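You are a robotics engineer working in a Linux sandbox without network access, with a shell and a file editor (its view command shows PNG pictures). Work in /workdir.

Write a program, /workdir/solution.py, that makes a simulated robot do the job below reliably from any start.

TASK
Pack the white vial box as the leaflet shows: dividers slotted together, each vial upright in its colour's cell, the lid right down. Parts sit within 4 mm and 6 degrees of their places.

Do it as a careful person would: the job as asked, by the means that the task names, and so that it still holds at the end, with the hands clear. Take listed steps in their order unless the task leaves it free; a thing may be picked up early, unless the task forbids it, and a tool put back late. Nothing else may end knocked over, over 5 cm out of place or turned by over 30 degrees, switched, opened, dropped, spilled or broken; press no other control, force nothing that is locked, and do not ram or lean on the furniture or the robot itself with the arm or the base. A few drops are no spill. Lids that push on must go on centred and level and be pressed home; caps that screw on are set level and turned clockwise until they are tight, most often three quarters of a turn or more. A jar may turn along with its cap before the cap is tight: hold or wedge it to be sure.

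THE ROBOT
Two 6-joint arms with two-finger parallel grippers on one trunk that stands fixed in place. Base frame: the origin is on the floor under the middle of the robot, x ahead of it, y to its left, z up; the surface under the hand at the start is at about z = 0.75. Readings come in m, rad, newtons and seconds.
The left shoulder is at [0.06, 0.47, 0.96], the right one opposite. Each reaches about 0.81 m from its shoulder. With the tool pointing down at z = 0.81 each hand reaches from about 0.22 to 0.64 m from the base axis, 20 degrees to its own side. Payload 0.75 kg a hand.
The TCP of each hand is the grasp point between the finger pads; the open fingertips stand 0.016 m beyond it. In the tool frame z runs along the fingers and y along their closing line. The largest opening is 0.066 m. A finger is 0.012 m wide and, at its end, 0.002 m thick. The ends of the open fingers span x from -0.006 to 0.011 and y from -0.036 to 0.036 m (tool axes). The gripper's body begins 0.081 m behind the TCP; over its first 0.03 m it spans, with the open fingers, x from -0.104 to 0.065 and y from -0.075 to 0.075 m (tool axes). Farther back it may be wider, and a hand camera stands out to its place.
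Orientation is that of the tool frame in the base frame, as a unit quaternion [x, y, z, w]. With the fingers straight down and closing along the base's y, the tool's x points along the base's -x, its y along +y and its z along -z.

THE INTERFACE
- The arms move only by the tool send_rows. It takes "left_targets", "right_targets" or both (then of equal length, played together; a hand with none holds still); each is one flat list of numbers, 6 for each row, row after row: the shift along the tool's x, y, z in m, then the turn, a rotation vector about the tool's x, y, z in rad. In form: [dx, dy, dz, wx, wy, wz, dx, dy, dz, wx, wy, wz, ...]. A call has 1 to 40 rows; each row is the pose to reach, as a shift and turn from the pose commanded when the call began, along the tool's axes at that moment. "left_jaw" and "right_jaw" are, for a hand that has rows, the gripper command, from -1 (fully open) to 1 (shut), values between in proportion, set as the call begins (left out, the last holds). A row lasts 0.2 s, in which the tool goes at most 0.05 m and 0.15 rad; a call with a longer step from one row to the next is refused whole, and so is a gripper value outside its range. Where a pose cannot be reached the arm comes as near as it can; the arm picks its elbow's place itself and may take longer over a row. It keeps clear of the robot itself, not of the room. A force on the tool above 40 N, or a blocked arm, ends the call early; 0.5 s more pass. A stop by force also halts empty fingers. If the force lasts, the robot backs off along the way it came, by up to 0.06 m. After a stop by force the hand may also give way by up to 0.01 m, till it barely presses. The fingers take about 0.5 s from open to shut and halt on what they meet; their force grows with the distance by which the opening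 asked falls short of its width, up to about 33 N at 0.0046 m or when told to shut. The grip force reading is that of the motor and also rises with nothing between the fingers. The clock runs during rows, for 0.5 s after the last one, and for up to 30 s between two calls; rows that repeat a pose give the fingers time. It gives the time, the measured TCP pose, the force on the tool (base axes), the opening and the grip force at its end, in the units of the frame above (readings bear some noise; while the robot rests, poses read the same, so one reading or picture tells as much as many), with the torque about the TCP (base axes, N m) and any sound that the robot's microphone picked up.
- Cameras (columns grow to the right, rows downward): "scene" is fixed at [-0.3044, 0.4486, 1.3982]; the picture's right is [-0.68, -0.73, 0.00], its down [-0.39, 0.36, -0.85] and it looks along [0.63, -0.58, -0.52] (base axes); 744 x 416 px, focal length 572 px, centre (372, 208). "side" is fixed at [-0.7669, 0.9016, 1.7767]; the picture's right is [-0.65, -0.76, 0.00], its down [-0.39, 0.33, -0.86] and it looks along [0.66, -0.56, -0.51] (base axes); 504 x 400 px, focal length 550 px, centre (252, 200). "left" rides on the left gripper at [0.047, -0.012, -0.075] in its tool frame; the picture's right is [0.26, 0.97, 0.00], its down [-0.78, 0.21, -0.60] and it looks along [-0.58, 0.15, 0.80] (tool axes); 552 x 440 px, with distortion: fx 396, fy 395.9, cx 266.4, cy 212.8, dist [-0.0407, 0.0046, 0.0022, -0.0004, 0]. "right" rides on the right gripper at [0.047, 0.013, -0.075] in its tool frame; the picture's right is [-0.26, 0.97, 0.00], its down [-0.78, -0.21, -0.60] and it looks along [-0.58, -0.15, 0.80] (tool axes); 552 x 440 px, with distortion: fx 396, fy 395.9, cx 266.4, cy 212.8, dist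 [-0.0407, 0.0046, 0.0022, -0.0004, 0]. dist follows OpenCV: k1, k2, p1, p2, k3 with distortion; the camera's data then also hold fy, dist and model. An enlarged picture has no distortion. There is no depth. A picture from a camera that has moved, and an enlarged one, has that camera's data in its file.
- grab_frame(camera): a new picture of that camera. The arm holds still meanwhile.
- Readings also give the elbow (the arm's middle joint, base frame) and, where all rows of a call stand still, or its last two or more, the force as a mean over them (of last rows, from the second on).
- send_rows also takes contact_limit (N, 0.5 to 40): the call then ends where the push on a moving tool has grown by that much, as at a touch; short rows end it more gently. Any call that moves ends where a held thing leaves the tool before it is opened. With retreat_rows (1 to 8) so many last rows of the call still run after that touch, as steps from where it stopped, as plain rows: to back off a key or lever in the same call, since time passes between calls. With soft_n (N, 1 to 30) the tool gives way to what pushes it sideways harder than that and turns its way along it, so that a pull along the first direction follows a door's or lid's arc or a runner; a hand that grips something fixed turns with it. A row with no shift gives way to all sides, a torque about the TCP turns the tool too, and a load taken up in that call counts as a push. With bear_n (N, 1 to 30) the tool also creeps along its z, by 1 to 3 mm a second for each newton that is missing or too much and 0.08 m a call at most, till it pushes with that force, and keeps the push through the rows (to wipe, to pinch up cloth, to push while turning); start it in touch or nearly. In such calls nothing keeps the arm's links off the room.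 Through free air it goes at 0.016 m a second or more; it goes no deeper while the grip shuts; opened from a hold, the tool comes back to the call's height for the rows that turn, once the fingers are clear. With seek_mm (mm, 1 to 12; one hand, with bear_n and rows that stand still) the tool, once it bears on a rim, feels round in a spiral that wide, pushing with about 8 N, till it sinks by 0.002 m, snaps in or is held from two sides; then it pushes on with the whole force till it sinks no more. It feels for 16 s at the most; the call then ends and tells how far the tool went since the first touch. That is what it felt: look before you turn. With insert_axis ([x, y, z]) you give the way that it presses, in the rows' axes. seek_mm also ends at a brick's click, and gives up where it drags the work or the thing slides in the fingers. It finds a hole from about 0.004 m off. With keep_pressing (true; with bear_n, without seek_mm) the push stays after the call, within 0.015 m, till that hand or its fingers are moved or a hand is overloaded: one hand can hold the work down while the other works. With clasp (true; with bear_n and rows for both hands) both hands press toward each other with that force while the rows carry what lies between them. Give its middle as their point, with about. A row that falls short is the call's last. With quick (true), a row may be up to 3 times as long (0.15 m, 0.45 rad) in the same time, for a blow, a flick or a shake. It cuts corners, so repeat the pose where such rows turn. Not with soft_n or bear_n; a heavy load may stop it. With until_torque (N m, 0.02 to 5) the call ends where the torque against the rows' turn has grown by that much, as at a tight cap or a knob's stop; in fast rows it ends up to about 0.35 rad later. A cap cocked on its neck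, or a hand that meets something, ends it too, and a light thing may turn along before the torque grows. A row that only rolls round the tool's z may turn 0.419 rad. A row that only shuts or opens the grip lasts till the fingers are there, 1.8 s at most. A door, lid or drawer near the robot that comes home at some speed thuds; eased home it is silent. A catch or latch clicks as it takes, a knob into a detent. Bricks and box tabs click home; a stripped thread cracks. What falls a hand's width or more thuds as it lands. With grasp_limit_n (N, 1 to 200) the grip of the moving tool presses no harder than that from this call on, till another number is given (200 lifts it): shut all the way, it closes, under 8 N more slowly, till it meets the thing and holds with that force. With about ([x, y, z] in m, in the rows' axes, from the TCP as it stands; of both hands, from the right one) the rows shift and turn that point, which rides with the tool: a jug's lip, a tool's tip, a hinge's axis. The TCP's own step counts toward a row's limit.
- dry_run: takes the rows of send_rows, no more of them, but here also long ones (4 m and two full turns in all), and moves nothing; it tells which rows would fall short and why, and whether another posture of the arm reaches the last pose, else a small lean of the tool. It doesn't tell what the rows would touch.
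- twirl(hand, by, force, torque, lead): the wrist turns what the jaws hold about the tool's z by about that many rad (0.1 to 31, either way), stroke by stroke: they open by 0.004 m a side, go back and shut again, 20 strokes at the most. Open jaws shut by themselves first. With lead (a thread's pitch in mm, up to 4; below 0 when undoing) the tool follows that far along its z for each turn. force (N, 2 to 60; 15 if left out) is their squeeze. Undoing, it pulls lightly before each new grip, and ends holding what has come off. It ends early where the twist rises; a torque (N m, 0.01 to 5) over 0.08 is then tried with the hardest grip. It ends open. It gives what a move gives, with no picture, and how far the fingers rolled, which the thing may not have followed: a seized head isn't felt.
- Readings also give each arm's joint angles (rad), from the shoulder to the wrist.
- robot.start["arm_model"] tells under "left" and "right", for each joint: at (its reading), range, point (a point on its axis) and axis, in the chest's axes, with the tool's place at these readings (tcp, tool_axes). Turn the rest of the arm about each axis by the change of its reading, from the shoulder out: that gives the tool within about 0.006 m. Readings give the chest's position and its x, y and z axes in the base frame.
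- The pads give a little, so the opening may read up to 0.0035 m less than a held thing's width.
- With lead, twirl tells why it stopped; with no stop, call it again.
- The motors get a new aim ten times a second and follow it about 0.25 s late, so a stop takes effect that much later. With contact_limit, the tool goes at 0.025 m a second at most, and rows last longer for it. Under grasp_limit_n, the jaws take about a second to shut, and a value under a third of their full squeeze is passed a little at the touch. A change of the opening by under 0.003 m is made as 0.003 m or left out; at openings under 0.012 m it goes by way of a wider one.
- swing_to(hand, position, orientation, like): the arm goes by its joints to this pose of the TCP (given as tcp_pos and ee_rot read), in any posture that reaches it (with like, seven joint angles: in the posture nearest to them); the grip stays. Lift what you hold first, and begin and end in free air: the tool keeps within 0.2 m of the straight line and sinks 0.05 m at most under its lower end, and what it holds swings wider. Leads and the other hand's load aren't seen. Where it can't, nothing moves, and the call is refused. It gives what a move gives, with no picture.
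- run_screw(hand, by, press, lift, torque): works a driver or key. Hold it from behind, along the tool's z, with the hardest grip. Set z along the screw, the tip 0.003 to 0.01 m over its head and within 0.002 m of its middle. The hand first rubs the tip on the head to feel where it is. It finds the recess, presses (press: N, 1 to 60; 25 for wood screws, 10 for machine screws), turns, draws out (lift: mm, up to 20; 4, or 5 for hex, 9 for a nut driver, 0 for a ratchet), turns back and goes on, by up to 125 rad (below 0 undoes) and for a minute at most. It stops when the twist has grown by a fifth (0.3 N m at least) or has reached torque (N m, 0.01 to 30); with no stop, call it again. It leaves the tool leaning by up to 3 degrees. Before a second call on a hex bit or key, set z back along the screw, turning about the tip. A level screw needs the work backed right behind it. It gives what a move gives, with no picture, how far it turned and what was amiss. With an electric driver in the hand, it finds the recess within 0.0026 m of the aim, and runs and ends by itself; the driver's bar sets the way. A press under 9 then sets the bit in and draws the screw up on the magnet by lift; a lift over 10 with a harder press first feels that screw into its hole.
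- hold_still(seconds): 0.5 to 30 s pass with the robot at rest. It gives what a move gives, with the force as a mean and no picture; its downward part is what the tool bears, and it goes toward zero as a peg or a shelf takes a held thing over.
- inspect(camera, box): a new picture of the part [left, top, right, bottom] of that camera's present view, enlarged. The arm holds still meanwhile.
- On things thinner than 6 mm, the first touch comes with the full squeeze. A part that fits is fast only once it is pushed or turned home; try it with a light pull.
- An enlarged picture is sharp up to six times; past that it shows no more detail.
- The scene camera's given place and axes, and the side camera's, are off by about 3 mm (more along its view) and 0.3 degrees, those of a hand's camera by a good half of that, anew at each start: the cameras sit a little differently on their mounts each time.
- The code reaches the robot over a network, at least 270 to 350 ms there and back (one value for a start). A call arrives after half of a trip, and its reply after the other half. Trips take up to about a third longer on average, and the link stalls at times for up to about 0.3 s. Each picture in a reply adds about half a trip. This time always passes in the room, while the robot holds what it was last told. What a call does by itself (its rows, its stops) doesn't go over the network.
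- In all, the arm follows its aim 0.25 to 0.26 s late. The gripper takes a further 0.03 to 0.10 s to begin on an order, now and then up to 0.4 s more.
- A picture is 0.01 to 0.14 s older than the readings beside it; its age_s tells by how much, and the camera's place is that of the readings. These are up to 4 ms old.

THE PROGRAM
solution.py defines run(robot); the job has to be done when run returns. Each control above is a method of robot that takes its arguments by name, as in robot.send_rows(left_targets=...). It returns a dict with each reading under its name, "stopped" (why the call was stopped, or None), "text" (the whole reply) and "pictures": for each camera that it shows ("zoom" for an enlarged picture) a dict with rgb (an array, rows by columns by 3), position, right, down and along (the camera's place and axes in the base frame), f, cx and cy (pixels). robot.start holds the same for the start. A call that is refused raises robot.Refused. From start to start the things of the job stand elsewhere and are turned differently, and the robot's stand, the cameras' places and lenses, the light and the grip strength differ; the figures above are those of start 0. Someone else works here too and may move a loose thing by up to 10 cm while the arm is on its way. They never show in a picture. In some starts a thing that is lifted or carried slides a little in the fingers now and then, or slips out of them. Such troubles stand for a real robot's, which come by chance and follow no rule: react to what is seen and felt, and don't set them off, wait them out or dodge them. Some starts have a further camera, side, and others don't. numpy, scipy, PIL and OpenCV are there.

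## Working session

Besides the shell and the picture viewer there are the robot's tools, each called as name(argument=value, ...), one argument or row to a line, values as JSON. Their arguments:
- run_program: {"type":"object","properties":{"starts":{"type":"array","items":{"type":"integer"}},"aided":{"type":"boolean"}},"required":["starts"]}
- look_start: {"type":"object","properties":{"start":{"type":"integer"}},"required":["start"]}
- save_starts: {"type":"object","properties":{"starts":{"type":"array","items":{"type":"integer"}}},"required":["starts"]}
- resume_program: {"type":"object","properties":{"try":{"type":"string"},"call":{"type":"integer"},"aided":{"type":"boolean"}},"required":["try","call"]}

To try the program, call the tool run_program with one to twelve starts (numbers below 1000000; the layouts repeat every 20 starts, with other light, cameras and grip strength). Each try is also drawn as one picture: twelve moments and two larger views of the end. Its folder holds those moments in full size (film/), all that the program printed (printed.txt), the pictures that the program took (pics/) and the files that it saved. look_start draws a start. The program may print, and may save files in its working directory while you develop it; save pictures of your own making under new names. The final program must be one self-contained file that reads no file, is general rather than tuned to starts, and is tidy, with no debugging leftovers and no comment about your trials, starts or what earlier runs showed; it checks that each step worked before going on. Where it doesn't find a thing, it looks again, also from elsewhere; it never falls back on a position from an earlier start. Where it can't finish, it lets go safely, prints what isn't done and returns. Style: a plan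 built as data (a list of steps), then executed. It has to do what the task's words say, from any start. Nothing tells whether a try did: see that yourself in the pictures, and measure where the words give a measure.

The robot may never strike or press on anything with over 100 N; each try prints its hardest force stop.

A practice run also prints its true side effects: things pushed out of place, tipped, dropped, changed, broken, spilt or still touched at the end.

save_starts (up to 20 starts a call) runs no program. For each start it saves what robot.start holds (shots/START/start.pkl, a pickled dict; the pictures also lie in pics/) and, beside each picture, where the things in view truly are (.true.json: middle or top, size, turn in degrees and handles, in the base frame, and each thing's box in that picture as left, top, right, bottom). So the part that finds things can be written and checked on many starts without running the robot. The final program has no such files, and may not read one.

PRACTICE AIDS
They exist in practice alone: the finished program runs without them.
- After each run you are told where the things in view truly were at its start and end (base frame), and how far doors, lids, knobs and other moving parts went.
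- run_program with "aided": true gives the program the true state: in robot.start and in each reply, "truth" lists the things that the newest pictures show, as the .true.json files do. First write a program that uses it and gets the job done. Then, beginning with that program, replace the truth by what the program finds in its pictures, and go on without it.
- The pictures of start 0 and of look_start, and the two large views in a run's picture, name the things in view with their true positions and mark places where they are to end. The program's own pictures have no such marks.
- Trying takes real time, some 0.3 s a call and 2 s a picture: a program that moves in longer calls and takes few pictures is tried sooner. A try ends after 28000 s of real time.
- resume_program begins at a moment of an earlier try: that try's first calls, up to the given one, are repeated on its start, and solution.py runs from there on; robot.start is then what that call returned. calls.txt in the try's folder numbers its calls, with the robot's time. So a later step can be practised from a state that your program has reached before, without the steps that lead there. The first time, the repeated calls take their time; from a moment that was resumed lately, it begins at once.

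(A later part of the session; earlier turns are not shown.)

```bash
cd /workdir && cat src/10_geometry.py src/40_arm.py src/45_calibration.py
```

```text
import dataclasses
import functools
import itertools

import cv2
import numpy as np
from scipy.ndimage import gaussian_filter1d
from scipy.optimize import least_squares
from scipy.spatial import ConvexHull
from scipy.spatial.transform import Rotation

MM = 0.001
DEG = np.pi / 180
UP = np.array([0.0, 0.0, 1.0])
TABLE = 0.75
OVERHEAD = TABLE + 0.1     # what is this high passes over all the things of the job
CRUISE = TABLE + 0.2       # height of a hand that looks about or waits


# ---------------------------------------------------------------- poses (4 x 4 matrices)

def pose(position=(0, 0, 0), axes=np.eye(3)):
    matrix = np.eye(4)
    matrix[:3, :3], matrix[:3, 3] = axes, position
    return matrix


def shift(x=0.0, y=0.0, z=0.0):
    return pose((x, y, z))


def turn(x=0.0, y=0.0, z=0.0):
    return pose(axes=Rotation.from_rotvec((x, y, z)).as_matrix())


def inv(matrix):
    return pose(-matrix[:3, :3].T @ matrix[:3, 3], matrix[:3, :3].T)


def from_step(step):
    return shift(*step[:3]) @ turn(*step[3:])


def to_step(matrix):
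    return np.r_[matrix[:3, 3], Rotation.from_matrix(matrix[:3, :3]).as_rotvec()]


def apply(matrix, points):
    return np.asarray(points) @ matrix[:3, :3].T + matrix[:3, 3]


def unit(vectors):
    vectors = np.asarray(vectors, float)
    return vectors / np.maximum(np.linalg.norm(vectors, axis=-1, keepdims=True), 1e-12)


def square_up(axes):
    left, _, right = np.linalg.svd(axes)
    return left @ right


def heading(matrix):
    return np.arctan2(matrix[1, 0], matrix[0, 0])


def lean(matrix):
    return np.arccos(np.clip(matrix[2, 2], -1, 1))


def levelled(matrix, height=TABLE):
    return shift(*matrix[:2, 3], height) @ turn(z=heading(matrix))


def wrap(angle, period=2 * np.pi):
    return (angle + period / 2) % period - period / 2


def spread(xy=0.0, z=0.0, tilt=0.0, yaw=0.0):
    """Doubt about a pose along and about its own axes, given in mm and degrees."""
    return np.array([xy * MM, xy * MM, z * MM, tilt * DEG, tilt * DEG, yaw * DEG])


DOWN = pose(axes=np.diag([-1.0, 1.0, -1.0]))


# ---------------------------------------------------------------- the arms

class Trouble(Exception):
    """A step did not go as it should."""


def about(axis, angle):
    cross = np.array([[0, -axis[2], axis[1]], [axis[2], 0, -axis[0]], [-axis[1], axis[0], 0]])
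    return np.eye(3) + np.sin(angle) * cross + (1 - np.cos(angle)) * cross @ cross


def camera_pose(picture):
    return pose(picture["position"], square_up(np.array([picture[k] for k in ("right", "down", "along")]).T))


class Arm:
    """One arm. Poses are true ones; what is read and what is commanded stay inside this class."""

    MOTORS = [0, 1, 3, 4, 5, 6]
    SAG = np.array([0, 0.043, 0.033, 0, 0, 0])                     # rad for each m of lever
    FRICTION = np.array([0.005, 0.012, 0.0065, 0.002, 0.002, 0.004])  # rad that a joint trails its aim
    STRAIGHT, OPEN = 0.195, 0.066

    def __init__(self, robot, side):
        self.robot, self.side = robot, side
        model, chest = robot.start["arm_model"][side], np.array(robot.start["chest position"])
        self.rest, points, axes, self.limits = (np.array(model[key], float)[self.MOTORS]
                                                for key in ("at", "point", "axis", "range"))
        self.points, self.axes = points + chest, unit(axes)
        self.tool = pose(model["tcp"] + chest, square_up(np.array(model["tool_axes"]).T))
        self.shoulder = self.points[1]
        self.offset, self.joints, self.way, self.synced = np.zeros(6), self.rest, np.zeros(6), False
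        self.hand = Body(None, np.eye(4))
        self.take(robot.start)
        self.aim = self.read.copy()
        self.picture = robot.start["pictures"][side]
        self.size = np.array(self.picture["rgb"].shape[1::-1])
        self.given_mount = inv(self.read) @ camera_pose(self.picture)
        self.mount = self.plain_mount = self.find_mount()

    # kinematics

    def forward(self, joints):
        """The tool's pose at these joint angles, and how it moves with each of them."""
        axes, origin, lines, pivots = np.eye(3), np.zeros(3), [], []
        for axis, point, angle in zip(self.axes, self.points, joints - self.rest):
            lines.append(axes @ axis)
            pivots.append(axes @ point + origin)
            axes = axes @ about(axis, angle)
            origin = pivots[-1] - axes @ point
        tool = pose(origin, axes) @ self.tool
        return tool, np.c_[np.cross(lines, tool[:3, 3] - pivots), lines].T

    def refine(self, goal, joints):
        for _ in range(25):
            tool, jacobian = self.forward(joints)
            miss = np.r_[goal[:3, 3] - tool[:3, 3], tool[:3, :3] @ to_step(inv(tool) @ goal)[3:]]
            if np.abs(miss).max() < 1e-6:
                return joints
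            step = np.linalg.solve(jacobian.T @ jacobian + 1e-8 * np.eye(6), jacobian.T @ miss)
            joints = joints + step * min(1, 0.4 / np.abs(step).max())
        return None

    def solve(self, goal, bend=0.3):
        """Joint angles for a pose, with the elbow up and bent by that much at least, or None."""
        wrist, home = goal[:3, 3] - 0.2 * goal[:3, 2] - self.shoulder, self.points[4] - self.shoulder
        if np.linalg.norm(wrist) > 0.606:
            return None
        seed = np.array([self.rest[0], 0.3, 1.4, 0, 1.4, 0])
        seed[0] += self.axes[0, 2] * wrap(np.arctan2(wrist[1], wrist[0]) - np.arctan2(home[1], home[0]))
        seed[5] = heading(inv(self.forward(seed)[0]) @ goal)
        joints = self.refine(goal, seed)
        if joints is None:
            return None
        joints[5] = wrap(joints[5])
        inside = (joints > self.limits[:, 0] + 0.15).all() and (joints < self.limits[:, 1] - 0.15).all()
        return joints if inside and joints[2] > self.STRAIGHT + bend and joints[4] > 0.3 else None

    def command(self, joints, way):
        """The pose to ask for so that the joints, coming that way, get to these angles."""
        sag = -self.SAG * self.forward(joints)[1][2]
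        return self.forward(joints - self.offset - sag + self.FRICTION * way)[0]

    # readings

    def take(self, reply):
        side = self.side
        self.gap = reply[side + "_finger_gap"]
        self.hand.shape = hand_shape(round(self.gap, 4))
        self.locate(pose(reply[side + "_tcp_pos"], Rotation.from_quat(reply[side + "_ee_rot"]).as_matrix()),
                    np.array(reply[side + "_joint angles"])[self.MOTORS])

    def locate(self, read, near):
        joints = self.refine(read, near)
        self.read, self.joints = read, near if joints is None else joints
        self.hand.place = self.forward(self.joints + self.offset)[0]

    @property
    def place(self):
        return self.hand.place

    def find_mount(self):
        """The camera's place on the hand, by where the fingers show in its picture."""
        picture = self.picture
        lens = np.array([[picture["f"], 0, picture["cx"] - 0.5], [0, picture["fy"], picture["cy"] - 0.5], [0, 0, 1]])
        square = lens.copy()
        square[1, 1] = square[0, 0]
        rgb = cv2.undistort(np.asarray(picture["rgb"]), lens, np.array(picture["dist"]), None, square)
        view = View({**picture, "rgb": rgb}, Body(None, np.eye(4)), self.given_mount)
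        fingers = Body(self.hand.shape, np.eye(4))
        fit([view], {fingers: spread(2, 2.5, 0.15, 0.15)}, tries=100)
        return inv(fingers.place) @ self.given_mount

    def vantages(self, target):
        """Postures, well above the bench, from which the camera sees a point aslant between the fingers."""
        postures, eye = [], self.mount[:3, 3]
        slants = ((-25, 20), (-25, 32), (-12, 20), (-12, 40), (0, 30), (0, 44), (12, 44))
        for yaw, (pitch, angle), distance in itertools.product(range(0, 360, 30), slants, (0.26, 0.32, 0.38)):
            sight = eye + distance * unit((-np.tan(angle * DEG), -eye[1] / 0.09, 1))
            goal = shift(*target) @ turn(z=yaw * DEG) @ turn(y=pitch * DEG) @ DOWN @ shift(*-sight)
            if goal[2, 3] > CRUISE and 0.24 < goal[0, 3] < target[0] + 0.04:
                postures.append(self.solve(goal))
        return [joints for joints in postures if joints is not None]

    def pixels(self, points, place):
        """Where points show in the camera's whole picture, with the hand at a place."""
        local = apply(inv(place @ self.mount), points)
        return self.picture["f"] * local[:, :2] / np.maximum(local[:, 2:], 0.02) + (self.picture["cx"], self.picture["cy"])

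    def look(self, points=None, margin=12):
        """A picture from the hand's camera, enlarged to the given points."""
        box = np.r_[0, 0, self.size]
        if points is not None and len(points):
            pixels = np.clip(self.pixels(points, self.place), 0, box[2:])
            middle = (pixels.min(0) + pixels.max(0)) / 2
            half = box[2:] / 2 * np.clip(((np.ptp(pixels, axis=0) + 2 * margin) / box[2:]).max(), 1 / 5, 1)
            middle = np.clip(middle, half, box[2:] - half)
            box = np.r_[middle - half, middle + half]
        picture = self.robot.inspect(camera=self.side, box=[round(float(x)) for x in box])["pictures"]["zoom"]
        self.locate(camera_pose(picture) @ inv(self.given_mount), self.joints)
        view = View(picture, Body(self.hand.shape, self.place), self.mount)
        view.arm, view.joints = self, self.joints
        return view

    def rebase(self, view):
        """Brings the camera's place in an earlier view up to date with the calibration."""
        view.hand.place, view.mount = self.forward(view.joints + self.offset)[0], self.mount
        return view

    # moves

    def send(self, aims, gap=None, **options):
        """Plays commanded poses, one for each row."""
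        if gap is not None:
            options[self.side + "_jaw"] = float(np.clip(1 - 2 * gap / self.OPEN, -1, 1))
        for first in range(0, len(aims), 22):
            rows = [to_step(inv(self.aim) @ aim) for aim in aims[first:first + 22]]
            reply = self.robot.send_rows(**{self.side + "_targets": np.ravel(rows).tolist()}, **options)
            self.aim = aims[first:first + 22][-1]
            self.heed(reply)

    def heed(self, reply):
        """Takes the readings. After a stop the commanded pose is only roughly known."""
        self.take(reply)
        if reply["stopped"]:
            self.aim, self.synced = self.command(self.joints + self.offset, 0), False
            raise Trouble(f"the {self.side} arm was stopped: {reply['stopped']}")

    def swing(self, joints):
        """Goes by the joints through free air, which also makes the commanded pose known again."""
        aim = self.command(joints, 0)
        try:
            reply = self.robot.swing_to(hand=self.side, position=aim[:3, 3].tolist(),
                                        orientation=Rotation.from_matrix(aim[:3, :3]).as_quat().tolist(),
                                        like=np.insert(joints - self.offset, 2, 0).tolist())
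        except self.robot.Refused as refusal:
            raise Trouble(f"the {self.side} arm cannot swing there: {refusal}") from None
        self.aim, self.way, self.synced = aim, np.zeros(6), True
        self.heed(reply)

    def effort(self, *goals):
        """How awkward it is to work at these poses; infinite where one is out of reach."""
        postures = [self.solve(goal, 0.45) for goal in goals]
        if any(joints is None for joints in postures):
            return np.inf
        ahead = max(apply(goal, hand_shape(self.OPEN).vertices)[:, 0].max() for goal in goals)
        bend, roll = min(joints[2] for joints in postures) - self.STRAIGHT, postures[0][5]
        return (0.15 * abs(roll - self.joints[5]) + 2 * max(abs(roll) - 2.4, 0)
                + 6 * max(0.8 - bend, 0) + 25 * max(ahead - 0.55, 0))

    def move(self, *goals, pace=0.035, gap=None):
        """Straight lines through the goals, with each joint's aim led by what its friction takes."""
        start, joints, aims = self.place, self.joints + self.offset, []
        stuck = joints
        for goal in goals:
            end = self.solve(goal, 0.1)
            if end is None:
                raise Trouble(f"the {self.side} arm does not reach {goal[:3, 3].round(3)}")
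            turning = max(np.abs(end - joints).max(), np.linalg.norm(to_step(inv(start) @ goal)[3:]))
            count = int(np.ceil(max(np.linalg.norm((goal - start)[:3, 3]) / pace, turning / min(0.12, 4 * pace), 1)))
            for part in np.arange(1, count + 1) / count:
                between = joints + (end - joints) * part
                exact = self.refine(pose(start[:3, 3] + (goal - start)[:3, 3] * part,
                                         self.forward(between)[0][:3, :3]), between)
                between = between if exact is None else exact
                moves = np.abs(between - stuck) > 0.001
                self.way, stuck = np.where(moves, np.sign(between - stuck), self.way), np.where(moves, between, stuck)
                aims.append(self.command(between, self.way))
            start, joints = goal, end
        self.send(self.spaced(aims), gap)

    def spaced(self, aims):
        """The same poses, with rows put in where a step is too long."""
        rows = [self.aim]
        for aim in aims:
            last, step = rows[-1], to_step(inv(rows[-1]) @ aim)
            count = int(max(np.linalg.norm(step[:3]) / 0.047, np.linalg.norm(step[3:]) / 0.14)) + 1
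            rows += [last @ from_step(step * k / count) for k in range(1, count + 1)]
        return rows[1:]

    def glide(self, goal, point, slack=None):
        """Shifts the aim by what a point of the tool lacks, and tells what it then still lacks.

        The orientation is left alone, which keeps the wrist from wandering. Slack is let out at the end."""
        way = apply(goal, point) - apply(self.place, point)
        count = int(np.linalg.norm(way) / (4 * MM)) + 1
        aims = [shift(*(way * k / count)) @ self.aim for k in range(1, count + 1)]
        self.send(aims if slack is None else aims + [aims[-1], shift(*slack) @ aims[-1]])
        return apply(goal, point) - apply(self.place, point)

    def settle(self, goal, point, within=0.8 * MM, onward=(0, 0, 0), gap=None):
        """Comes down on a pose with the waist, shoulder and elbow all turning, till a point of the tool is right.

        The waist comes from the side that suits the onward way, and is eased so that it does not creep on."""
        tool, jacobian = self.forward(self.refine(goal, self.joints))
        waist, shoulder, elbow = unit(jacobian[:3, :3].T + np.cross(jacobian[3:, :3].T, -0.2 * tool[:3, 2]))
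        waist = waist * np.copysign(1, waist @ onward)
        way = (shoulder + elbow) / -(shoulder + elbow)[2] + 0.4 * waist
        far, near, close = (shift(*(-back * MM * way)) @ goal for back in (26, 14, 7))
        for attempt in range(5):
            self.move(far, near, pace=0.012, gap=gap)
            self.glide(close, point)
            miss = self.glide(goal, point, None if waist @ onward > 0.2 else -2 * MM * waist)
            askew = np.linalg.norm(to_step(inv(self.place) @ goal)[3:])
            if max(np.linalg.norm(miss[:2]), askew / 20) < within * (1 + 0.3 * attempt):
                return
        raise Trouble(f"the {self.side} hand does not come to rest at its place")

    def grip(self, gap, force=200):
        """Opens or shuts the fingers where the hand stands."""
        self.send([self.aim] * 2, gap, grasp_limit_n=force)


class Calibration:
    """Works out the arms' joint offsets from views of level things that stay where they are."""

    DOUBT = np.array([15, 8, 8, 45, 20, 25, 4, 4, 4]) / 1000    # rad: six joints, then the camera's turn

    def __init__(self, arms):
        self.arms, self.sightings = list(arms), {}
        self.found = np.zeros((len(self.arms), 9))

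    def add(self, view, landmark):
        """Takes up a view in which the landmark may lie some centimetres from where it is expected."""
        guesses = matches(landmark.shape, view, spread(4, 10, 3, 3), 2, landmark.place)
        if guesses and self.sight(view, landmark, max(guesses, key=evidence).place):
            self.solve()

    def sight(self, view, landmark, guess):
        body = Body(landmark.shape, guess)
        fit([view], {body: spread(2, 3, 1, 1)}, tries=32)
        if body.support > 0.5 and body.samples > 50:
            root = np.linalg.inv(np.linalg.cholesky(body.variance + np.diag(spread(0.2, 0.2, 0.05, 0.05) ** 2)))
            self.sightings[view] = landmark, inv(view.world()) @ body.place, root
        return view in self.sightings

    def polish(self):
        """Fits each view again from where the landmark now should be, and drops those that disagree."""
        for view, (landmark, _, _) in list(self.sightings.items()):
            self.sight(view, landmark, landmark.place)
        while self.sightings and max((misses := self.solve()).values()) > 2.5:
            del self.sightings[max(misses, key=misses.get)]

    def turn_round(self, landmark):
        """Gives a landmark that looks the same from both ends the opposite heading."""
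        landmark.place = landmark.place @ turn(z=np.pi)
        for view, (mark, seen, root) in self.sightings.items():
            if mark is landmark:
                self.sightings[view] = mark, seen @ turn(z=np.pi), root * (-1, -1, 1, -1, -1, 1)

    def count(self, arm, landmark):
        return sum(view.arm is arm and sighting[0] is landmark for view, sighting in self.sightings.items())

    def solve(self):
        """Updates the arms and the landmarks, and tells how badly each view still fits."""
        landmarks = list(dict.fromkeys(sighting[0] for sighting in self.sightings.values()))

        def misses(guess):
            self.found = guess[:self.found.size].reshape(self.found.shape)
            for arm, found in zip(self.arms, self.found * self.DOUBT):
                arm.offset, arm.mount = found[:6], turn(*found[6:]) @ arm.plain_mount
            for landmark, (x, y, yaw) in zip(landmarks, guess[self.found.size:].reshape(-1, 3)):
                landmark.place = shift(x, y, TABLE) @ turn(z=yaw)
            return np.concatenate([self.found.ravel()] + [
                root @ to_step(inv(view.arm.rebase(view).world() @ seen) @ landmark.place)
                for view, (landmark, seen, root) in self.sightings.items()])

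        first = np.r_[self.found.ravel(), np.ravel([(*mark.place[:2, 3], heading(mark.place)) for mark in landmarks])]
        left = misses(least_squares(misses, first, x_scale="jac", max_nfev=15).x)[self.found.size:]
        for arm in self.arms:
            arm.locate(arm.read, arm.joints)
        return dict(zip(self.sightings, np.sqrt((left.reshape(-1, 6) ** 2).mean(1))))
```

```bash
cd /workdir && cat src/50_bench.py src/60_handling.py
```

```text
# ---------------------------------------------------------------- what stands where

SURVEY = (("left", 0.34, 0, 18), ("right", -0.06, -20, 12), ("right", -0.2, 10, 15), ("right", -0.34, 0, 18),
          ("right", -0.45, 20, 15), ("left", 0.06, 20, 16), ("left", 0.15, -20, 12), ("left", 0.24, 0, 15))


def best_of(candidates, least, enough):
    """The best of some scored candidates; the search ends at one that is good enough."""
    best = None
    for score, candidate in candidates:
        if score > least:
            least, best = score, candidate
        if least > enough:
            break
    return best


class Bench:
    """The arms, the things on the bench as they were last seen, and the ways of finding them."""

    def __init__(self, robot):
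        self.left, self.right = self.arms = Arm(robot, "left"), Arm(robot, "right")
        self.calibration = Calibration(self.arms)
        self.box = self.stand = self.holder = self.lid = None
        self.dividers, self.vials, self.views = [], [], []

    def things(self):
        return [body for body in (self.box, self.stand, self.holder, self.lid, *self.dividers, *self.vials) if body]

    def around(self, body):
        return [other for other in self.things() if np.linalg.norm(other.middle() - body.middle()) < 0.16]

    def packed(self):
        return [body for body in self.things() if body.parent is self.box]

    def load(self, arm):
        return [body for body in self.things() if body.parent is arm.hand]

    # getting about

    def other(self, arm):
        return self.right if arm is self.left else self.left

    def rise(self, arm):
        """Straight up until the hand and its load pass over everything."""
        lowest = min(apply(body.world(), body.shape.vertices)[:, 2].min() for body in (arm.hand, *self.load(arm)))
        if lowest < OVERHEAD - 6 * MM:
            arm.move(shift(z=OVERHEAD - lowest) @ arm.place, pace=0.02)

    def travel(self, arm, goal, gap=None):
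        self.withdraw(self.other(arm))
        self.cross(arm, goal, gap)

    def cross(self, arm, goal, gap=None):
        self.rise(arm)
        if not arm.synced:
            arm.swing(arm.joints + arm.offset)
        arm.move(goal, gap=gap)

    def withdraw(self, arm):
        """Takes a hand out of the middle, to its own side."""
        side = np.sign(arm.shoulder[1])
        if arm.place[1, 3] * side < 0.3:
            goals = [shift(0.3, 0.34 * side, CRUISE) @ turn(z=yaw * DEG) @ DOWN for yaw in range(0, 360, 15)]
            self.cross(arm, min(goals, key=arm.effort))

    def view_from(self, arm, joints, points=None, margin=30):
        """A picture from a posture, or None where the arm cannot get there."""
        if joints is None:
            return None
        if arm.forward(joints)[0][1, 3] * np.sign(arm.shoulder[1]) < 0.3:
            self.withdraw(self.other(arm))
        self.rise(arm)
        try:
            arm.swing(joints)
        except Trouble:
            return None
        if arm.gap < arm.OPEN - 3 * MM and not self.load(arm):
            arm.grip(arm.OPEN)
        return arm.look(points, margin)

    def survey(self, again=0):
        """Pictures of the whole bench; each further survey takes them from other places."""
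        views = []
        for side, y, yaw, pitch in SURVEY:
            arm = getattr(self, side)
            goal = (shift(0.25 + 0.045 * again, y + 0.05 * np.sign(y) * (again % 2), 1.12 - 0.025 * again)
                    @ turn(z=yaw * (-1) ** again * DEG) @ turn(y=(pitch - 4 * again) * DEG) @ DOWN)
            views.append(self.view_from(arm, arm.solve(goal)))
        return [view for view in views if view]

    def circle(self, arm, body, count, taken, zoom=True):
        """Pictures of a body from postures that differ as much as they can."""
        postures = arm.vantages(body.middle())
        for _ in range(min(count, len(postures))):
            taken.append(max(postures, key=lambda joints: min(
                np.linalg.norm((joints - other) * (1, 1, 1, 1, 1, 0.4)) for other in taken or [arm.joints])))
            view = self.view_from(arm, taken[-1], body.corners() if zoom else None, 40)
            if view:
                yield view

    def search(self, find, name, last=None):
        """Tries the pictures at hand, then new ones of the last known place, then new surveys."""
        if self.views and find([view.arm.rebase(view) for view in self.views]):
            return
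        if last is not None:
            arm = self.left if last.middle()[1] > 0.03 else self.right
            if find(list(self.circle(arm, last, 3, [], zoom=False))):
                return
        for again in (0, 1, 2)[bool(self.views):]:
            if find(self.survey(again)):
                return
        raise Trouble(f"the {name} is not to be found")

    # finding

    def get_bearings(self):
        """Finds the box and the stand, calibrates the arms on them, and finds the other things."""
        self.views = self.survey()
        self.search(self.calibrate_right, "box")
        self.search(self.calibrate_left, "vial stand")
        self.search(self.find_holder, "divider holder")
        views = [view.arm.rebase(view) for view in self.views]
        self.find_lid(views)
        self.find_vials(views)
        self.views = []

    def calibrate(self, arm, landmarks):
        """Whether the landmarks, each with a number of views, were seen well enough to calibrate the arm."""
        taken, before = [], dict(self.calibration.sightings)
        for landmark, count in landmarks:
            for view in self.circle(arm, landmark, count, taken):
                self.calibration.add(view, landmark)
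        self.calibration.polish()
        if self.calibration.count(arm, landmarks[0][0]) >= landmarks[0][1] - 1:
            return True
        self.calibration.sightings = before
        self.calibration.solve()
        return False

    def calibrate_right(self, views):
        views = sorted(views, key=lambda view: view.arm is not self.right)
        box = best_of(((evidence(body) + 0.3 * min(1, sum(label_showing([view], body, side) for side in (1, -1))), body)
                       for view in views for body in matches(BOX, view, spread(4, 10, 3, 3), 2)), 0.52, 0.72)
        if box is None or not self.calibrate(self.right, [(box, 4)]):
            return False
        views = [view.arm.rebase(view) for view in (*self.calibration.sightings, *views) if view.arm is self.right]
        if label_showing(views, box, 1) > label_showing(views, box, -1):
            self.calibration.turn_round(box)
        self.box = box
        return True

    def calibrate_left(self, views):
        stand = best_of(((evidence(body) + 0.08 * count, body) for view in views if view.arm is self.left
                         for body, count in stands(view)), 0.75, np.inf)
        if stand is None or not self.calibrate(self.left, [(stand, 3), (self.box, 1)]):
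            return False
        self.stand = stand
        return True

    def find_box(self, views):
        def candidates():
            for view in views:
                for guess in rectangles(view, BOX, 2):
                    box = Body(BOX, guess @ turn(z=np.pi * (np.cos(heading(guess) - heading(self.box.place)) < 0)))
                    inside = [Body(body.shape, body.place, box) for body in self.packed()]
                    fit(views, {box: spread(3, 0.5, 0.2, 2)}, inside, tries=24)
                    yield evidence(box, *inside), box
        found = best_of(candidates(), 0.5, 0.6)
        if found:
            self.box.place = found.place
        return found

    def find_holder(self, views):
        def candidates():
            for view in sorted(views, key=lambda view: abs(view.world()[1, 3] + 0.3)):
                for guess, flip in itertools.product(rectangles(view, HOLDER, 2), (0, np.pi)):
                    holder = Body(HOLDER, guess @ turn(z=flip))
                    cards = [Body(LONG if half > 20 else SHORT, shift(x * MM, y * MM, HOLDER.TOP * MM), holder)
                             for x, y, half in HOLDER.SEATS]
                    fit(views, {holder: spread(3, 0.5, 0.2, 2)}, cards, tries=16)
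                    yield evidence(holder, *sorted(cards, key=evidence)[len(self.packed()):]), (holder, cards)
        found = best_of(candidates(), 0.47, 0.55)
        if found:
            self.holder, cards = found
            self.dividers = [card for card in self.dividers if card.parent is self.box] + [
                card for card in cards if card.support > 0.3]
        return found

    def find_lid(self, views):
        def candidates():
            for view in sorted(views, key=lambda view: abs(view.world()[1, 3] + 0.3)):
                for guess in rectangles(view, LID, 3):
                    lid = Body(LID, guess @ shift(z=4 * MM))
                    fit(views, {lid: spread(3, 3, 4, 2)}, tries=24)
                    yield evidence(lid) + 0.3 * print_showing(views, lid), lid
        self.lid = best_of(candidates(), 0.55, 0.8)
        return self.lid

    def find_vials(self, views):
        """Adds the standing vials that the views show and that are not known yet."""
        for view in views:
            for colour, point in caps(view):
                if all(np.linalg.norm(vial.middle()[:2] - point[:2]) > 16 * MM for vial in self.vials):
                    in_stand = (np.abs(apply(inv(self.stand.place), point)[:2]) < np.array(STAND.HALF) * MM).all()
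                    vial = Body(VIAL, shift(*point[:2], TABLE + STAND.FLOOR * MM * in_stand), colour=colour)
                    self.vials.append(vial)


# ---------------------------------------------------------------- taking things and putting them down

HALF_TURNS, DIAGONALS, ANY_TURNS = ([turn(z=yaw * DEG) for yaw in yaws]
                                    for yaws in ((0, 180), range(45, 360, 90), range(0, 360, 20)))
TIPS = np.array([Hand.PAD, 0, Hand.TIP]) * MM
HELD_FLAT = np.r_[np.array([1.5, 0.25, 1]) * MM, np.array([0.5, 1.5, 0.4]) * DEG]
HELD_ROUND = np.r_[np.array([2, 0.6, 1]) * MM, np.array([0.7, 2, 0]) * DEG]


def pinch(x, z, tilt=0):
    """The tool's pose on a thing with the fingertips at x and z (mm), leaning about the closing line (degrees)."""
    return shift(x * MM, 0, z * MM) @ turn(y=tilt * DEG) @ DOWN @ shift(*-TIPS)


@dataclasses.dataclass
class Grip:
    """How a kind of thing is held. Lengths are in mm."""

    tools: list          # the tool's poses on it, the upright one first
    turns: list          # turns about its axis that leave it the same
    depth: float         # how far the fingers reach down its sides
    width: float
    opening: float
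    within: float        # how well the open fingers have to be centred
    force: float
    play: np.ndarray     # how far it may lie from its usual place in the fingers


GRIPS = {LONG: Grip([pinch(-40.5, 39)], HALF_TURNS, 11, 2.1, 14, 1.5, 200, HELD_FLAT),
         SHORT: Grip([pinch(-13.5, 39)], HALF_TURNS, 11, 2.1, 14, 1.5, 200, HELD_FLAT),
         VIAL: Grip([pinch(0, 68.5, tilt) for tilt in (0, 12, -12, 24, -24)], ANY_TURNS,
                    9.5, 20.5, 36, 1.2, 200, HELD_ROUND),
         LID: Grip([pinch(0, 35, tilt) for tilt in (0, 12, -12, 24, -24)], HALF_TURNS,
                   16, 61.8, 66, 0.7, 15, HELD_FLAT),
         BOX: Grip([way @ pinch(x, 41, tilt) for tilt in (0, 15, -15) for x in (0, 30, -30) for way in HALF_TURNS],
                   [np.eye(4)], 15, 56.2, 66, 1.5, 10, HELD_FLAT)}


def overhead(place):
    """The pose straight above a thing's place at which it passes over the others."""
    return shift(z=OVERHEAD - place[2, 3]) @ place


def easiest(arm, place, turns, tools):
    """The least effort with which an arm holds a thing at a place and above it; the turn and tool pose for that."""
    best = np.inf, turns[0], tools[0]
    for tool in tools:
        cost = 1.7 * lean(tool @ DOWN) + 5 * np.linalg.norm(apply(tool, TIPS)[:2] - apply(tools[0], TIPS)[:2])
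        for way in turns if cost < best[0] else ():
            effort = cost + arm.effort(overhead(place @ way) @ tool, place @ way @ tool)
            if effort < best[0]:
                best = effort, way, tool
    return best


def clearance(points, body):
    """How far points lie from a body's footprint."""
    local = apply(inv(levelled(body.world())), points)[..., :2]
    return np.linalg.norm(np.maximum(np.abs(local) - body.shape.span[1, :2], 0), axis=-1)


class Handler(Bench):

    def carrier(self, body):
        return next((arm for arm in self.arms if body.parent is arm.hand), None)

    def picture(self, arm, bodies):
        """A picture of what the hand leaves free of the bodies."""
        eye = (arm.place @ arm.mount)[:3, 3]
        points = np.concatenate([apply(body.world(), body.shape.outline(apply(inv(body.world()), eye))[0])
                                 for body in bodies])
        return arm.look(points[~hidden(points, eye, arm.hand, 2 * MM)], 20)

    def observe(self, arm, doubts, seen=(), framed=None):
        """Takes a picture and fits the bodies to it."""
        view = self.picture(arm, framed or doubts)
        fit([view], doubts, seen, self.around(next(iter(doubts))))
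        return view

    def clearness(self, arm, goal):
        """How much of the box's edges, in the direction that has the fewest, the camera would see from a pose."""
        eye, back = (goal @ arm.mount)[:3, 3], arm.place @ inv(goal)
        points, along, _, _ = BOX.outline(apply(inv(self.box.place), eye))
        points = apply(self.box.place, points)
        free = (np.abs(arm.pixels(points, goal) - arm.size / 2) < arm.size / 2 - 8).all(1)
        for body in (arm.hand, *self.load(arm)):
            free[free] = ~hidden(apply(back, points[free]), apply(back, eye), body, 2 * MM)
        for body in (self.box, *self.packed()):
            free[free] = ~hidden(points[free], eye, body, -0.1 * MM)
        return (np.abs(along[free, :2]) > 1e-4).sum(0).min()

    def descend(self, arm, goals, point):
        """Glides through the goals; tells how far it stays above the last, or above one where it is held up."""
        for goal in goals:
            short = -arm.glide(goal, point)[2]
            if short > 3.5 * MM:
                break
        return short + goal[2, 3] - goals[-1][2, 3]

    def grasp(self, arm, body, sight):
        """Looks at a thing from above and takes hold of it."""
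        grip = GRIPS[body.shape]
        effort, way, tool = easiest(arm, body.world(), grip.turns, grip.tools)
        if effort == np.inf:
            raise Trouble(f"it is out of the {arm.side} arm's reach")
        body.place = body.place @ way
        goal = body.world() @ tool
        self.travel(arm, goal @ shift(z=apply(goal, TIPS)[2] - OVERHEAD), arm.OPEN)
        sight(arm, body)
        above, halfway, goal = (body.world() @ shift(z=height * MM) @ tool
                                for height in (grip.depth + 3, grip.depth / 2, 0))
        arm.settle(above, TIPS, grip.within * MM, gap=grip.opening * MM)
        if self.descend(arm, [halfway, goal], TIPS) > 3.5 * MM:
            raise Trouble("the fingers came down on something")
        arm.grip(0, grip.force)
        self.check_hold(arm, body)
        offset = to_step(inv(body.world()) @ arm.place @ inv(tool)) * (1, 0, 1, 0, 1, 0)
        body.parent, body.place = arm.hand, inv(from_step(offset) @ tool)

    def pick(self, arm, body, sight):
        self.grasp(arm, body, sight)
        arm.move(shift(z=25 * MM) @ arm.place, pace=0.006)
        self.rise(arm)
        self.check_hold(arm, body)

    def check_hold(self, arm, body):
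        if not -4 < arm.gap / MM - GRIPS[body.shape].width < 2:
            raise Trouble(f"the {arm.side} hand has not got it")

    def bring(self, arm, body, seat, turns, offsets):
        """Carries a thing over its seat in the box and looks at both; tells that seat, turned the easiest way."""
        tool, options = inv(body.place), []
        for way in turns:
            effort = easiest(arm, self.box.place @ seat, [way], [tool])[0]
            for offset in offsets if effort < np.inf else ():
                goal = overhead(self.box.place @ offset @ seat @ way) @ tool
                if arm.effort(goal) < effort + 1:
                    options.append((effort + 15 / (self.clearness(arm, goal) + 5), way, goal))
        if not options:
            raise Trouble("the box is out of reach")
        _, way, goal = min(options, key=lambda option: option[0])
        self.travel(arm, goal)
        self.check_hold(arm, body)
        self.sight_box(arm)
        return seat @ way

    def put_down(self, arm, body, place):
        """Stands the held thing on the table and lets go."""
        goal = place @ inv(body.place)
        if self.descend(arm, [shift(z=3 * MM) @ goal, shift(z=-1 * MM) @ goal], body.place[:3, 3]) > 5 * MM:
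            raise Trouble("it came down on something")
        self.release(arm, body, None)
        body.place = levelled(body.place)

    def release(self, arm, body, parent):
        grip = GRIPS[body.shape]
        body.attach(parent)
        arm.grip(min((grip.width + 11) * MM, arm.OPEN))
        arm.move(shift(z=(grip.depth + 12) * MM) @ arm.place, pace=0.006)
        self.rise(arm)

    def sight_box(self, arm, _=None):
        """Finds the box, the dividers in it and the hand's load exactly."""
        box, cards = self.box, [card for card in self.dividers if card.parent is self.box]
        box.place = levelled(box.place)
        doubts = {box: spread(2.5, 1, 0.3, 2)}
        doubts.update({card: spread(0.3, 0.4, 0.5, 2 if card.shape is SHORT else 0.2) for card in cards})
        doubts.update({body: GRIPS[body.shape].play for body in self.load(arm)})
        view = self.observe(arm, doubts)
        if evidence(box) < 0.35:
            raise Trouble("the box is not where it was")
        return view
```

```bash
cd /workdir && cat src/65_steps.py src/70_plan.py src/30_vision.py
```

```text
# ---------------------------------------------------------------- the steps of the job

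CELLS = np.array([(27 * column - 40.5, y, BOX.FLOOR) for column in range(4) for y in (13.5, -13.5)]) * MM
EASY_REACH = 0.535     # from the shoulder; within it the hand can be steered finely at any height over the box


class Packer(Handler):

    def stretch(self, place):
        """How far the right arm has to reach for the farthest cell of a box at that place."""
        return np.linalg.norm((apply(place, CELLS) - self.right.shoulder)[:, :2], axis=1).max()

    def draw_box_near(self):
        """Moves the box along the table until all its cells are within the right arm's easy reach."""
        arm, box = self.right, self.box
        if self.stretch(box.place) < EASY_REACH:
            return
        rim = apply(box.place, BOX.outline(UP)[0][::4])
        others = [body for body in self.things() if body is not box and body.parent is None]
        least = [min(clearance(rim, body).min() - 2 * MM, 15 * MM) for body in others]
        ways = [np.array([x, y, 0]) for x in np.arange(-0.2, 0.05, 0.01) for y in np.arange(-0.2, 0.05, 0.01)]
        ways = [way for way in ways if rim[:, 0].min() + way[0] > 0.22 and all(
            clearance(rim + way * np.linspace(0, 1, 12)[:, None, None], body).min() >= room
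            for body, room in zip(others, least))]
        way = min(ways, key=lambda way: np.linalg.norm(way) + 10 * max(
            self.stretch(shift(*way) @ box.place) - EASY_REACH + 12 * MM, 0))
        place = shift(*way) @ levelled(box.place)
        self.grasp(arm, box, self.sight_box)
        arm.move(shift(z=5 * MM) @ arm.place, shift(z=5 * MM) @ place @ inv(box.place), pace=0.008)
        self.put_down(arm, box, place)
        self.sight_box(arm)

    def sight_card(self, arm, card):
        self.holder.place = levelled(self.holder.place)
        cards = [other for other in self.dividers if other.parent is self.holder]
        doubts = {card: np.r_[np.array([2, 0.3, 0.2]) * MM, np.array([1, 0.2, 0.4]) * DEG],
                  self.holder: spread(3, 1, 0.3, 1.5)}
        self.observe(arm, doubts, cards, [card])
        if evidence(card) < 0.3:
            raise Trouble("the divider is not where it was")

    def set_divider(self, shape, seat):
        arm, grip = self.right, GRIPS[shape]
        if not self.load(arm):
            card = min((card for card in self.dividers if card.shape is shape and card.parent is self.holder),
                       key=lambda card: easiest(arm, card.world(), grip.turns, grip.tools)[0])
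            self.pick(arm, card, self.sight_card)
        card, = self.load(arm)
        seat = self.bring(arm, card, seat, HALF_TURNS, [np.eye(4)])
        self.enter(arm, card, seat)
        self.release(arm, card, self.box)
        card.place = seat
        self.sight_box(arm)

    def enter(self, arm, card, seat):
        """Dips one corner into the box, slides it to the wall, levels the card and lowers it."""
        half, held, frame = card.shape.half, inv(card.place), self.box.place @ seat
        inward = frame[:3, 0] @ unit((arm.shoulder - frame[:3, 3]) * (1, 1, 0))
        end, slope, rim = np.sign(inward), 0.5 - 0.15 * abs(inward), (BOX.TOP - BOX.FLOOR) * MM
        corner, foot = apply(card.place, (end * half, 0, 0)), card.place[:3, 3]

        def dipped(depth):
            return (frame @ shift(end * (half - 1.2 * MM + slope * depth), 0, rim - depth)
                    @ turn(y=end * 3.1 * MM / half) @ shift(-end * half) @ held)

        arm.settle(dipped(-3 * MM), corner, 1 * MM, end * frame[:3, 0])
        if self.descend(arm, [dipped(10 * MM)], corner) > 3.5 * MM:
            raise Trouble("the divider came down on the rim")
        pushed = apply(inv(frame), card.world()[:3, 3])[0]
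        self.box.place = shift(*frame[:3, 0] * pushed) @ self.box.place
        stages = [self.box.place @ seat @ shift(z=height * MM) @ held for height in (42, 32, 20, 10, 1)]
        arm.move(*stages[:2], pace=0.003)
        short = self.descend(arm, stages[2:], foot)
        if short > 2.5 * MM:
            raise Trouble(f"the divider sticks {short / MM:.0f} mm above its place")

    def sight_vial(self, arm, vial):
        view = arm.look(vial.corners(), 45)
        top = apply(vial.world(), UP * VIAL.HEIGHT * MM)
        found = [point for colour, point in caps(view, top[2])
                 if colour == vial.colour and np.linalg.norm(point - top) < 15 * MM]
        if not found:
            raise Trouble(f"the {vial.colour} vial is not where it was")
        vial.place = shift(*found[0] - top) @ vial.place
        fit([view], {vial: spread(1.5, 1, 0.7)}, hiding=self.around(vial))

    def free_spot(self):
        """A place on the bare table that both arms reach."""
        points = np.array([(x, y, TABLE) for x in np.arange(0.22, 0.42, 0.01) for y in np.arange(-0.12, 0.06, 0.01)])
        room = np.min([clearance(points, body) for body in self.things() if not self.carrier(body)], axis=0)
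        left, right = (np.linalg.norm((points - arm.shoulder)[:, :2], axis=1) for arm in self.arms)
        cost = np.maximum(0.05 - room, 0) + np.maximum(left - 0.52, 0) + 2 * np.maximum(right - 0.52, 0)
        cost = np.where(room > 24 * MM, cost + 0.05 * np.abs(points[:, 0] - 0.28), np.inf)
        return [shift(*points[k]) for k in np.argsort(cost)[:(cost < np.inf).sum()]]

    def stand_vial(self, arm, vial):
        """Stands the held vial where the right arm can take it upright."""
        options = ((spot, *easiest(arm, spot, ANY_TURNS, [inv(vial.place)])) for spot in self.free_spot())
        spot = next((spot @ way for spot, effort, way, _ in options if effort < np.inf), None)
        if spot is None:
            raise Trouble("there is no free place to stand the vial")
        self.travel(arm, overhead(spot) @ inv(vial.place))
        self.check_hold(arm, vial)
        self.observe(arm, {vial: GRIPS[VIAL].play})
        arm.move(*(shift(z=height * MM) @ spot @ inv(vial.place) for height in (30, 10)), pace=0.012)
        self.put_down(arm, vial, spot)

    def pack_vial(self, colour, cell):
        grip = GRIPS[VIAL]
        for _ in range(4):
            vial = next((vial for vial in self.vials if self.carrier(vial)), None)
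            if vial is None:
                options = [(easiest(arm, vial.place, grip.turns, grip.tools)[0] + 0.9 * (arm is self.left), arm, vial)
                           for arm in self.arms for vial in self.vials if vial.colour == colour and not vial.parent]
                if not options:
                    raise Trouble(f"there is no {colour} vial")
                _, arm, vial = min(options, key=lambda option: option[0])
                self.pick(arm, vial, self.sight_vial)
            arm = self.carrier(vial)
            if arm is self.right and lean(vial.place @ DOWN) < 8 * DEG:
                break
            self.stand_vial(arm, vial)
        else:
            raise Trouble("the right hand cannot get an upright hold on the vial")
        offsets = [shift(x * MM, y * MM) for x, y in ((0, 0), (15, 15), (15, -15), (-15, 15), (-15, -15))]
        seat = self.bring(arm, vial, shift(*cell), DIAGONALS, offsets)
        goal, foot = self.box.place @ seat @ inv(vial.place), vial.place[:3, 3]
        arm.settle(shift(z=80 * MM) @ goal, foot)
        short = self.descend(arm, [shift(z=height * MM) @ goal for height in (68, 57, 44, 30, 15, 2)], foot)
        if short > 3.5 * MM:
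            raise Trouble(f"the vial sticks {short / MM:.0f} mm above its place")
        self.release(arm, vial, self.box)
        vial.place = seat
        self.sight_box(arm)

    def sight_lid(self, arm, lid):
        self.observe(arm, {lid: spread(3, 2, 2, 2)})
        if evidence(lid) < 0.3:
            raise Trouble("the lid is not where it was")

    def close_box(self):
        arm, lid, seat = self.right, self.lid, shift(z=BOX.SHOULDER * MM)
        if not self.carrier(lid):
            self.pick(arm, lid, self.sight_lid)
        side = -np.sign(self.box.place[0, 1])
        offsets = [shift(x * MM, side * y * MM) for x in range(-60, 61, 30) for y in (80, 105, 130)]
        seat = self.bring(arm, lid, seat, HALF_TURNS, offsets)
        goal, foot = self.box.place @ seat @ inv(lid.place), lid.place[:3, 3]
        arm.move(shift(z=75 * MM) @ goal)
        arm.settle(shift(z=50 * MM) @ goal, foot)
        stages = [shift(z=height * MM) @ goal for height in (38, 26, 14, 4, -4)]
        short = self.descend(arm, stages, foot)
        print("lid short", short)
        self.release(arm, lid, self.box)
        self.observe(arm, {lid: spread(1, 3, 2, 1), self.box: spread(2.5, 1, 0.3, 2)})


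# ---------------------------------------------------------------- the plan

def make_plan():
    floor = BOX.FLOOR * MM
    plan = [("find the things", Packer.get_bearings, ()),
            ("draw the box near", Packer.draw_box_near, ()),
            ("long divider", Packer.set_divider, (LONG, shift(z=floor)))]
    plan += [(f"short divider {k + 1}", Packer.set_divider, (SHORT, shift(x * MM, 0, floor) @ turn(z=np.pi / 2)))
             for k, x in enumerate((0, -27, 27))]
    plan += [(f"{colour} vial {k + 1}", Packer.pack_vial, (colour, CELLS[2 * column + k]))
             for column, colour in enumerate(HUES) for k in range(2)]
    return plan + [("lid", Packer.close_box, ())]


def run(robot):
    packer, plan = Packer(robot), make_plan()
    for done, (name, action, arguments) in enumerate(plan):
        for _ in range(4):
            try:
                action(packer, *arguments)
                break
            except Trouble as trouble:
                print(f"{name}: {trouble}")
        else:
            print("Not done:", ", ".join(step[0] for step in plan[done:]))
            return
    print("The box is packed.")


# ---------------------------------------------------------------- fitting shapes to pictures

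class Body:
    """A shape at a pose. With a parent, the pose is given in the parent's frame."""

    def __init__(self, shape, place, parent=None, colour=None):
        self.shape, self.place, self.parent, self.colour = shape, place.copy(), parent, colour
        self.support, self.samples, self.variance = 0.0, 0, np.eye(6)

    def world(self):
        return self.place if self.parent is None else self.parent.world() @ self.place

    def attach(self, parent):
        """From now on it moves with the parent, or with None stands by itself."""
        self.place, self.parent = self.world() if parent is None else inv(parent.world()) @ self.world(), parent

    def corners(self):
        return apply(self.world(), self.shape.corners)

    def middle(self):
        return self.corners().mean(0)


class View:
    """A picture without distortion, taken by a camera that is mounted on a hand."""

    def __init__(self, picture, hand, mount):
        self.rgb = np.asarray(picture["rgb"])
        self.f, self.centre = picture["f"], np.array([picture["cx"], picture["cy"]]) - 0.5
        self.size = np.array(self.rgb.shape[1::-1])
        self.hand, self.mount = hand, mount
        level = np.median(self.rgb) * 0.15 + 8
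        self.tone = np.log(cv2.GaussianBlur(self.rgb.astype(np.float32), (0, 0), 0.6) + np.float32(level))

    def world(self):
        return self.hand.world() @ self.mount

    def pixels(self, points):
        local = apply(inv(self.world()), points)
        return self.f * local[..., :2] / np.maximum(local[..., 2:], 1e-3) + self.centre

    def inside(self, pixels, margin=0):
        return ((pixels >= margin) & (pixels <= self.size - 1 - margin)).all(-1)

    def on_plane(self, pixels, height):
        camera = self.world()
        rays = np.concatenate([(np.asarray(pixels) - self.centre) / self.f,
                               np.ones(np.shape(pixels)[:-1] + (1,))], -1) @ camera[:3, :3].T
        return camera[:3, 3] + rays * (height - camera[2, 3]) / np.minimum(rays[..., 2:], -1e-3)

    def flatten(self, image, frame, pitch, count):
        """The picture as it would lie on the frame's xy plane, count by count points about its origin."""
        plane = (inv(self.world()) @ frame)[:3, [0, 1, 3]]
        grid = np.array([[pitch, 0, -pitch * (count - 1) / 2], [0, pitch, -pitch * (count - 1) / 2], [0, 0, 1]])
        lens = np.array([[self.f, 0, self.centre[0]], [0, self.f, self.centre[1]], [0, 0, 1]])
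        return cv2.warpPerspective(image, lens @ plane @ grid, (count, count),
                                   flags=cv2.INTER_LINEAR | cv2.WARP_INVERSE_MAP)

    def clear(self):
        """1 where the picture shows the bench, 0 where the fingers are in the way."""
        mask = np.zeros(self.size[::-1], np.uint8)
        mask[2:-2, 2:-2] = 1
        for corners in self.hand.shape.fingers:
            hull = cv2.convexHull(self.pixels(apply(self.hand.world(), corners)).astype(np.int32))
            cv2.fillConvexPoly(mask, hull, 0)
        return cv2.erode(mask, np.ones((7, 7), np.uint8)).astype(np.float32)

    def colour(self):
        """The picture with its colour cast taken out; the bench's bright parts count as white."""
        rgb = cv2.GaussianBlur(self.rgb.astype(np.float32), (0, 0), 0.8)
        low = rgb.min(2)
        return rgb / np.median(rgb[low >= np.percentile(low, 80)], axis=0)

    def sample(self, image, pixels):
        grid = pixels.reshape(len(pixels), -1, 2).astype(np.float32)
        values = cv2.remap(image, grid[..., 0], grid[..., 1], cv2.INTER_LINEAR, borderMode=cv2.BORDER_REPLICATE)
        return values.reshape(pixels.shape[:-1] + image.shape[2:])


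def hidden(points, eye, body, margin):
    """Which of the points the body's solids, grown by the margin, hide from the eye."""
    back = inv(body.world())
    eye, rays = apply(back, eye), (points - eye) @ back[:3, :3].T
    result = np.zeros(len(points), bool)
    for planes in body.shape.solids:
        gap, rate = margin - planes[:, 3] - planes[:, :3] @ eye, rays @ planes[:, :3].T
        cut = gap / np.where(np.abs(rate) < 1e-12, 1e-12, rate)
        enter = np.where(rate < 0, cut, 0).max(1)
        leave = np.where(rate >= 0, cut, 1).min(1)
        result |= enter < np.minimum(leave, 1)
    return result


def chain(body):
    return [] if body is None else [body] + chain(body.parent)


class Probes:
    """Short scans across the edges that one body should show in one view."""

    REACH = 48

    def __init__(self, view, body, hiding, free, doubt, margin):
        camera, place = view.world(), body.world()
        eye = camera[:3, 3]
        points, along, bright, kind = body.shape.outline(apply(inv(place), eye))
        points, along, bright = apply(place, points), along @ place[:3, :3].T, bright @ place[:3, :3].T
        keep = view.inside(view.pixels(points), 4) & (apply(inv(camera), points)[:, 2] > 0.02)
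        for other in hiding:
            if keep.any() and other.shape is not None:
                keep[keep] = ~hidden(points[keep], eye, other, -0.1 * MM if other is body else margin)
        pixels = view.pixels(points)
        stretch = view.pixels(points + along) - pixels
        keep &= np.linalg.norm(stretch, axis=1) > 0.5
        points, bright, pixels, stretch, self.kind = (a[keep] for a in (points, bright, pixels, stretch, kind))
        self.view, self.body, self.points, self.pixels, self.count = view, body, points, pixels, len(points)
        if not self.count:
            return
        self.normal = unit(stretch) @ np.array([[0, 1], [-1, 0]])
        self.weight = np.clip(np.linalg.norm(stretch, axis=1) / 4, 0.2, 1)
        local = apply(inv(camera), points)
        rate = np.c_[self.normal, -(self.normal * local[:, :2]).sum(1) / local[:, 2]] * view.f / local[:, 2:]
        rate = rate @ camera[:3, :3].T
        self.jacobian = np.zeros((self.count, 6 * len(free)))
        for k, item in enumerate(free):
            if item in chain(body):
                axes, origin = item.world()[:3, :3], item.world()[:3, 3]
                self.jacobian[:, 6 * k:6 * k + 6] = np.c_[rate @ axes, np.cross(points - origin, rate) @ axes]
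        self.range = np.linalg.norm(self.jacobian * doubt, axis=1)
        self.scan(stretch, np.sign((rate * bright).sum(1)))

    def scan(self, stretch, polarity):
        """Marks the steps in tone along each scan, with their strength and exact place."""
        offsets = np.arange(-self.REACH - 2, self.REACH + 3)
        taps = np.linspace(-1, 1, 7)
        grid = (self.pixels[:, None, None] + offsets[None, :, None, None] * self.normal[:, None, None]
                + taps[None, None, :, None] * stretch[:, None, None])
        tone = self.view.sample(self.view.tone, grid)
        slopes = (tone[:, 2:] - tone[:, :-2]) / 2
        slope = slopes.mean(2)
        size = np.sqrt((slope ** 2).mean(2))
        steady = np.clip(size - 0.5 * slopes.mean(3).std(2), 0, None)
        before, middle, after = size[:, :-2], size[:, 1:-1], size[:, 2:]
        peak = (middle > before) & (middle >= after) & self.view.inside(grid[:, 2:-2, 3], 1)
        agrees = polarity[:, None] * slope[:, 1:-1].mean(2) >= 0
        strength = steady[:, 1:-1] ** 2
        self.strength = peak * np.where(agrees, 1, 0.15) * strength / (strength + 0.018 ** 2)
        self.offset = offsets[2:-2] + np.clip((before - after) / (2 * (before - 2 * middle + after) - 1e-9), -0.5, 0.5)


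def search(probes, doubt, start, tries):
    """The step that lays the scans best on edges, found by climbing from many first guesses."""
    jacobian, strength, offset, weight, reach = (np.concatenate([getattr(p, name) for p in probes])
                                                 for name in ("jacobian", "strength", "offset", "weight", "range"))
    jacobian = jacobian * doubt
    live = doubt > 0
    jacobian, start = jacobian[:, live], start[live] / doubt[live]
    count, width = strength.shape
    rows = np.arange(count)
    steps = np.random.default_rng(0).normal(size=(tries, live.sum())) * np.linspace(0, 1.3, tries)[:, None]
    widest = float(np.clip(np.median(reach) * 0.5, 1.5, 8)) if tries > 1 else 1.5
    outer = (jacobian[:, :, None] * jacobian[:, None, :]).reshape(count, -1)
    for blur in np.geomspace(widest, 0.9, 5):
        mass = gaussian_filter1d(strength, blur, axis=1, mode="constant") * blur * 2.5066
        target = gaussian_filter1d(strength * offset, blur, axis=1, mode="constant") * blur * 2.5066 / (mass + 1e-9)
        for _ in range(4):
            at = np.clip(np.rint(steps @ jacobian.T).astype(int) + width // 2, 0, width - 1)
            pull = weight * np.minimum(mass[rows, at], 1) / (blur ** 2 * 4)
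            normal = (pull @ outer).reshape(len(steps), len(start), -1) + np.eye(len(start))
            steps = np.linalg.solve(normal, ((pull * target[rows, at]) @ jacobian - start)[..., None])[..., 0]
    at = np.clip(np.rint(steps @ jacobian.T).astype(int) + width // 2, 0, width - 1)
    hits = np.minimum(mass[rows, at], 1)
    best = np.argmax(hits @ weight - 0.5 * ((steps + start) ** 2).sum(1))
    step, variance = np.zeros(len(doubt)), np.zeros((len(doubt), len(doubt)))
    step[live] = steps[best] * doubt[live]
    variance[np.ix_(live, live)] = np.linalg.inv(normal[best]) * np.outer(doubt[live], doubt[live])
    first = 0
    for probe in probes:
        probe.hits = hits[best, first:first + probe.count]
        first += probe.count
    return step, variance


def fit(views, doubts, seen=(), hiding=(), tries=48):
    """Moves each body within its doubt so that its edges, and those of the seen bodies, meet the pictures'."""
    free, seen = list(doubts), list(dict.fromkeys([*doubts, *seen]))
    first, doubt = [body.place.copy() for body in free], np.concatenate(list(doubts.values()))
    probes = []
    for attempts, margin in ((tries, 1.5 * MM), (max(tries // 3, 1), 1.0 * MM), (1, 0.7 * MM)):
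        probes = [Probes(view, body, dict.fromkeys([view.hand, *seen, *hiding]), free, doubt, margin)
                  for view in views for body in seen]
        probes = [probe for probe in probes if probe.count]
        if not probes:
            break
        gone = np.concatenate([to_step(inv(start) @ body.place) for start, body in zip(first, free)])
        step, variance = search(probes, doubt, gone, attempts)
        for k, body in enumerate(free):
            body.place = body.place @ from_step(step[6 * k:6 * k + 6])
            body.variance = variance[6 * k:6 * k + 6, 6 * k:6 * k + 6]
    for body in seen:
        own = [probe for probe in probes if probe.body is body]
        body.samples = sum(probe.weight.sum() for probe in own)
        body.support = sum(probe.hits @ probe.weight for probe in own) / max(body.samples, 1e-9)
    return probes
```

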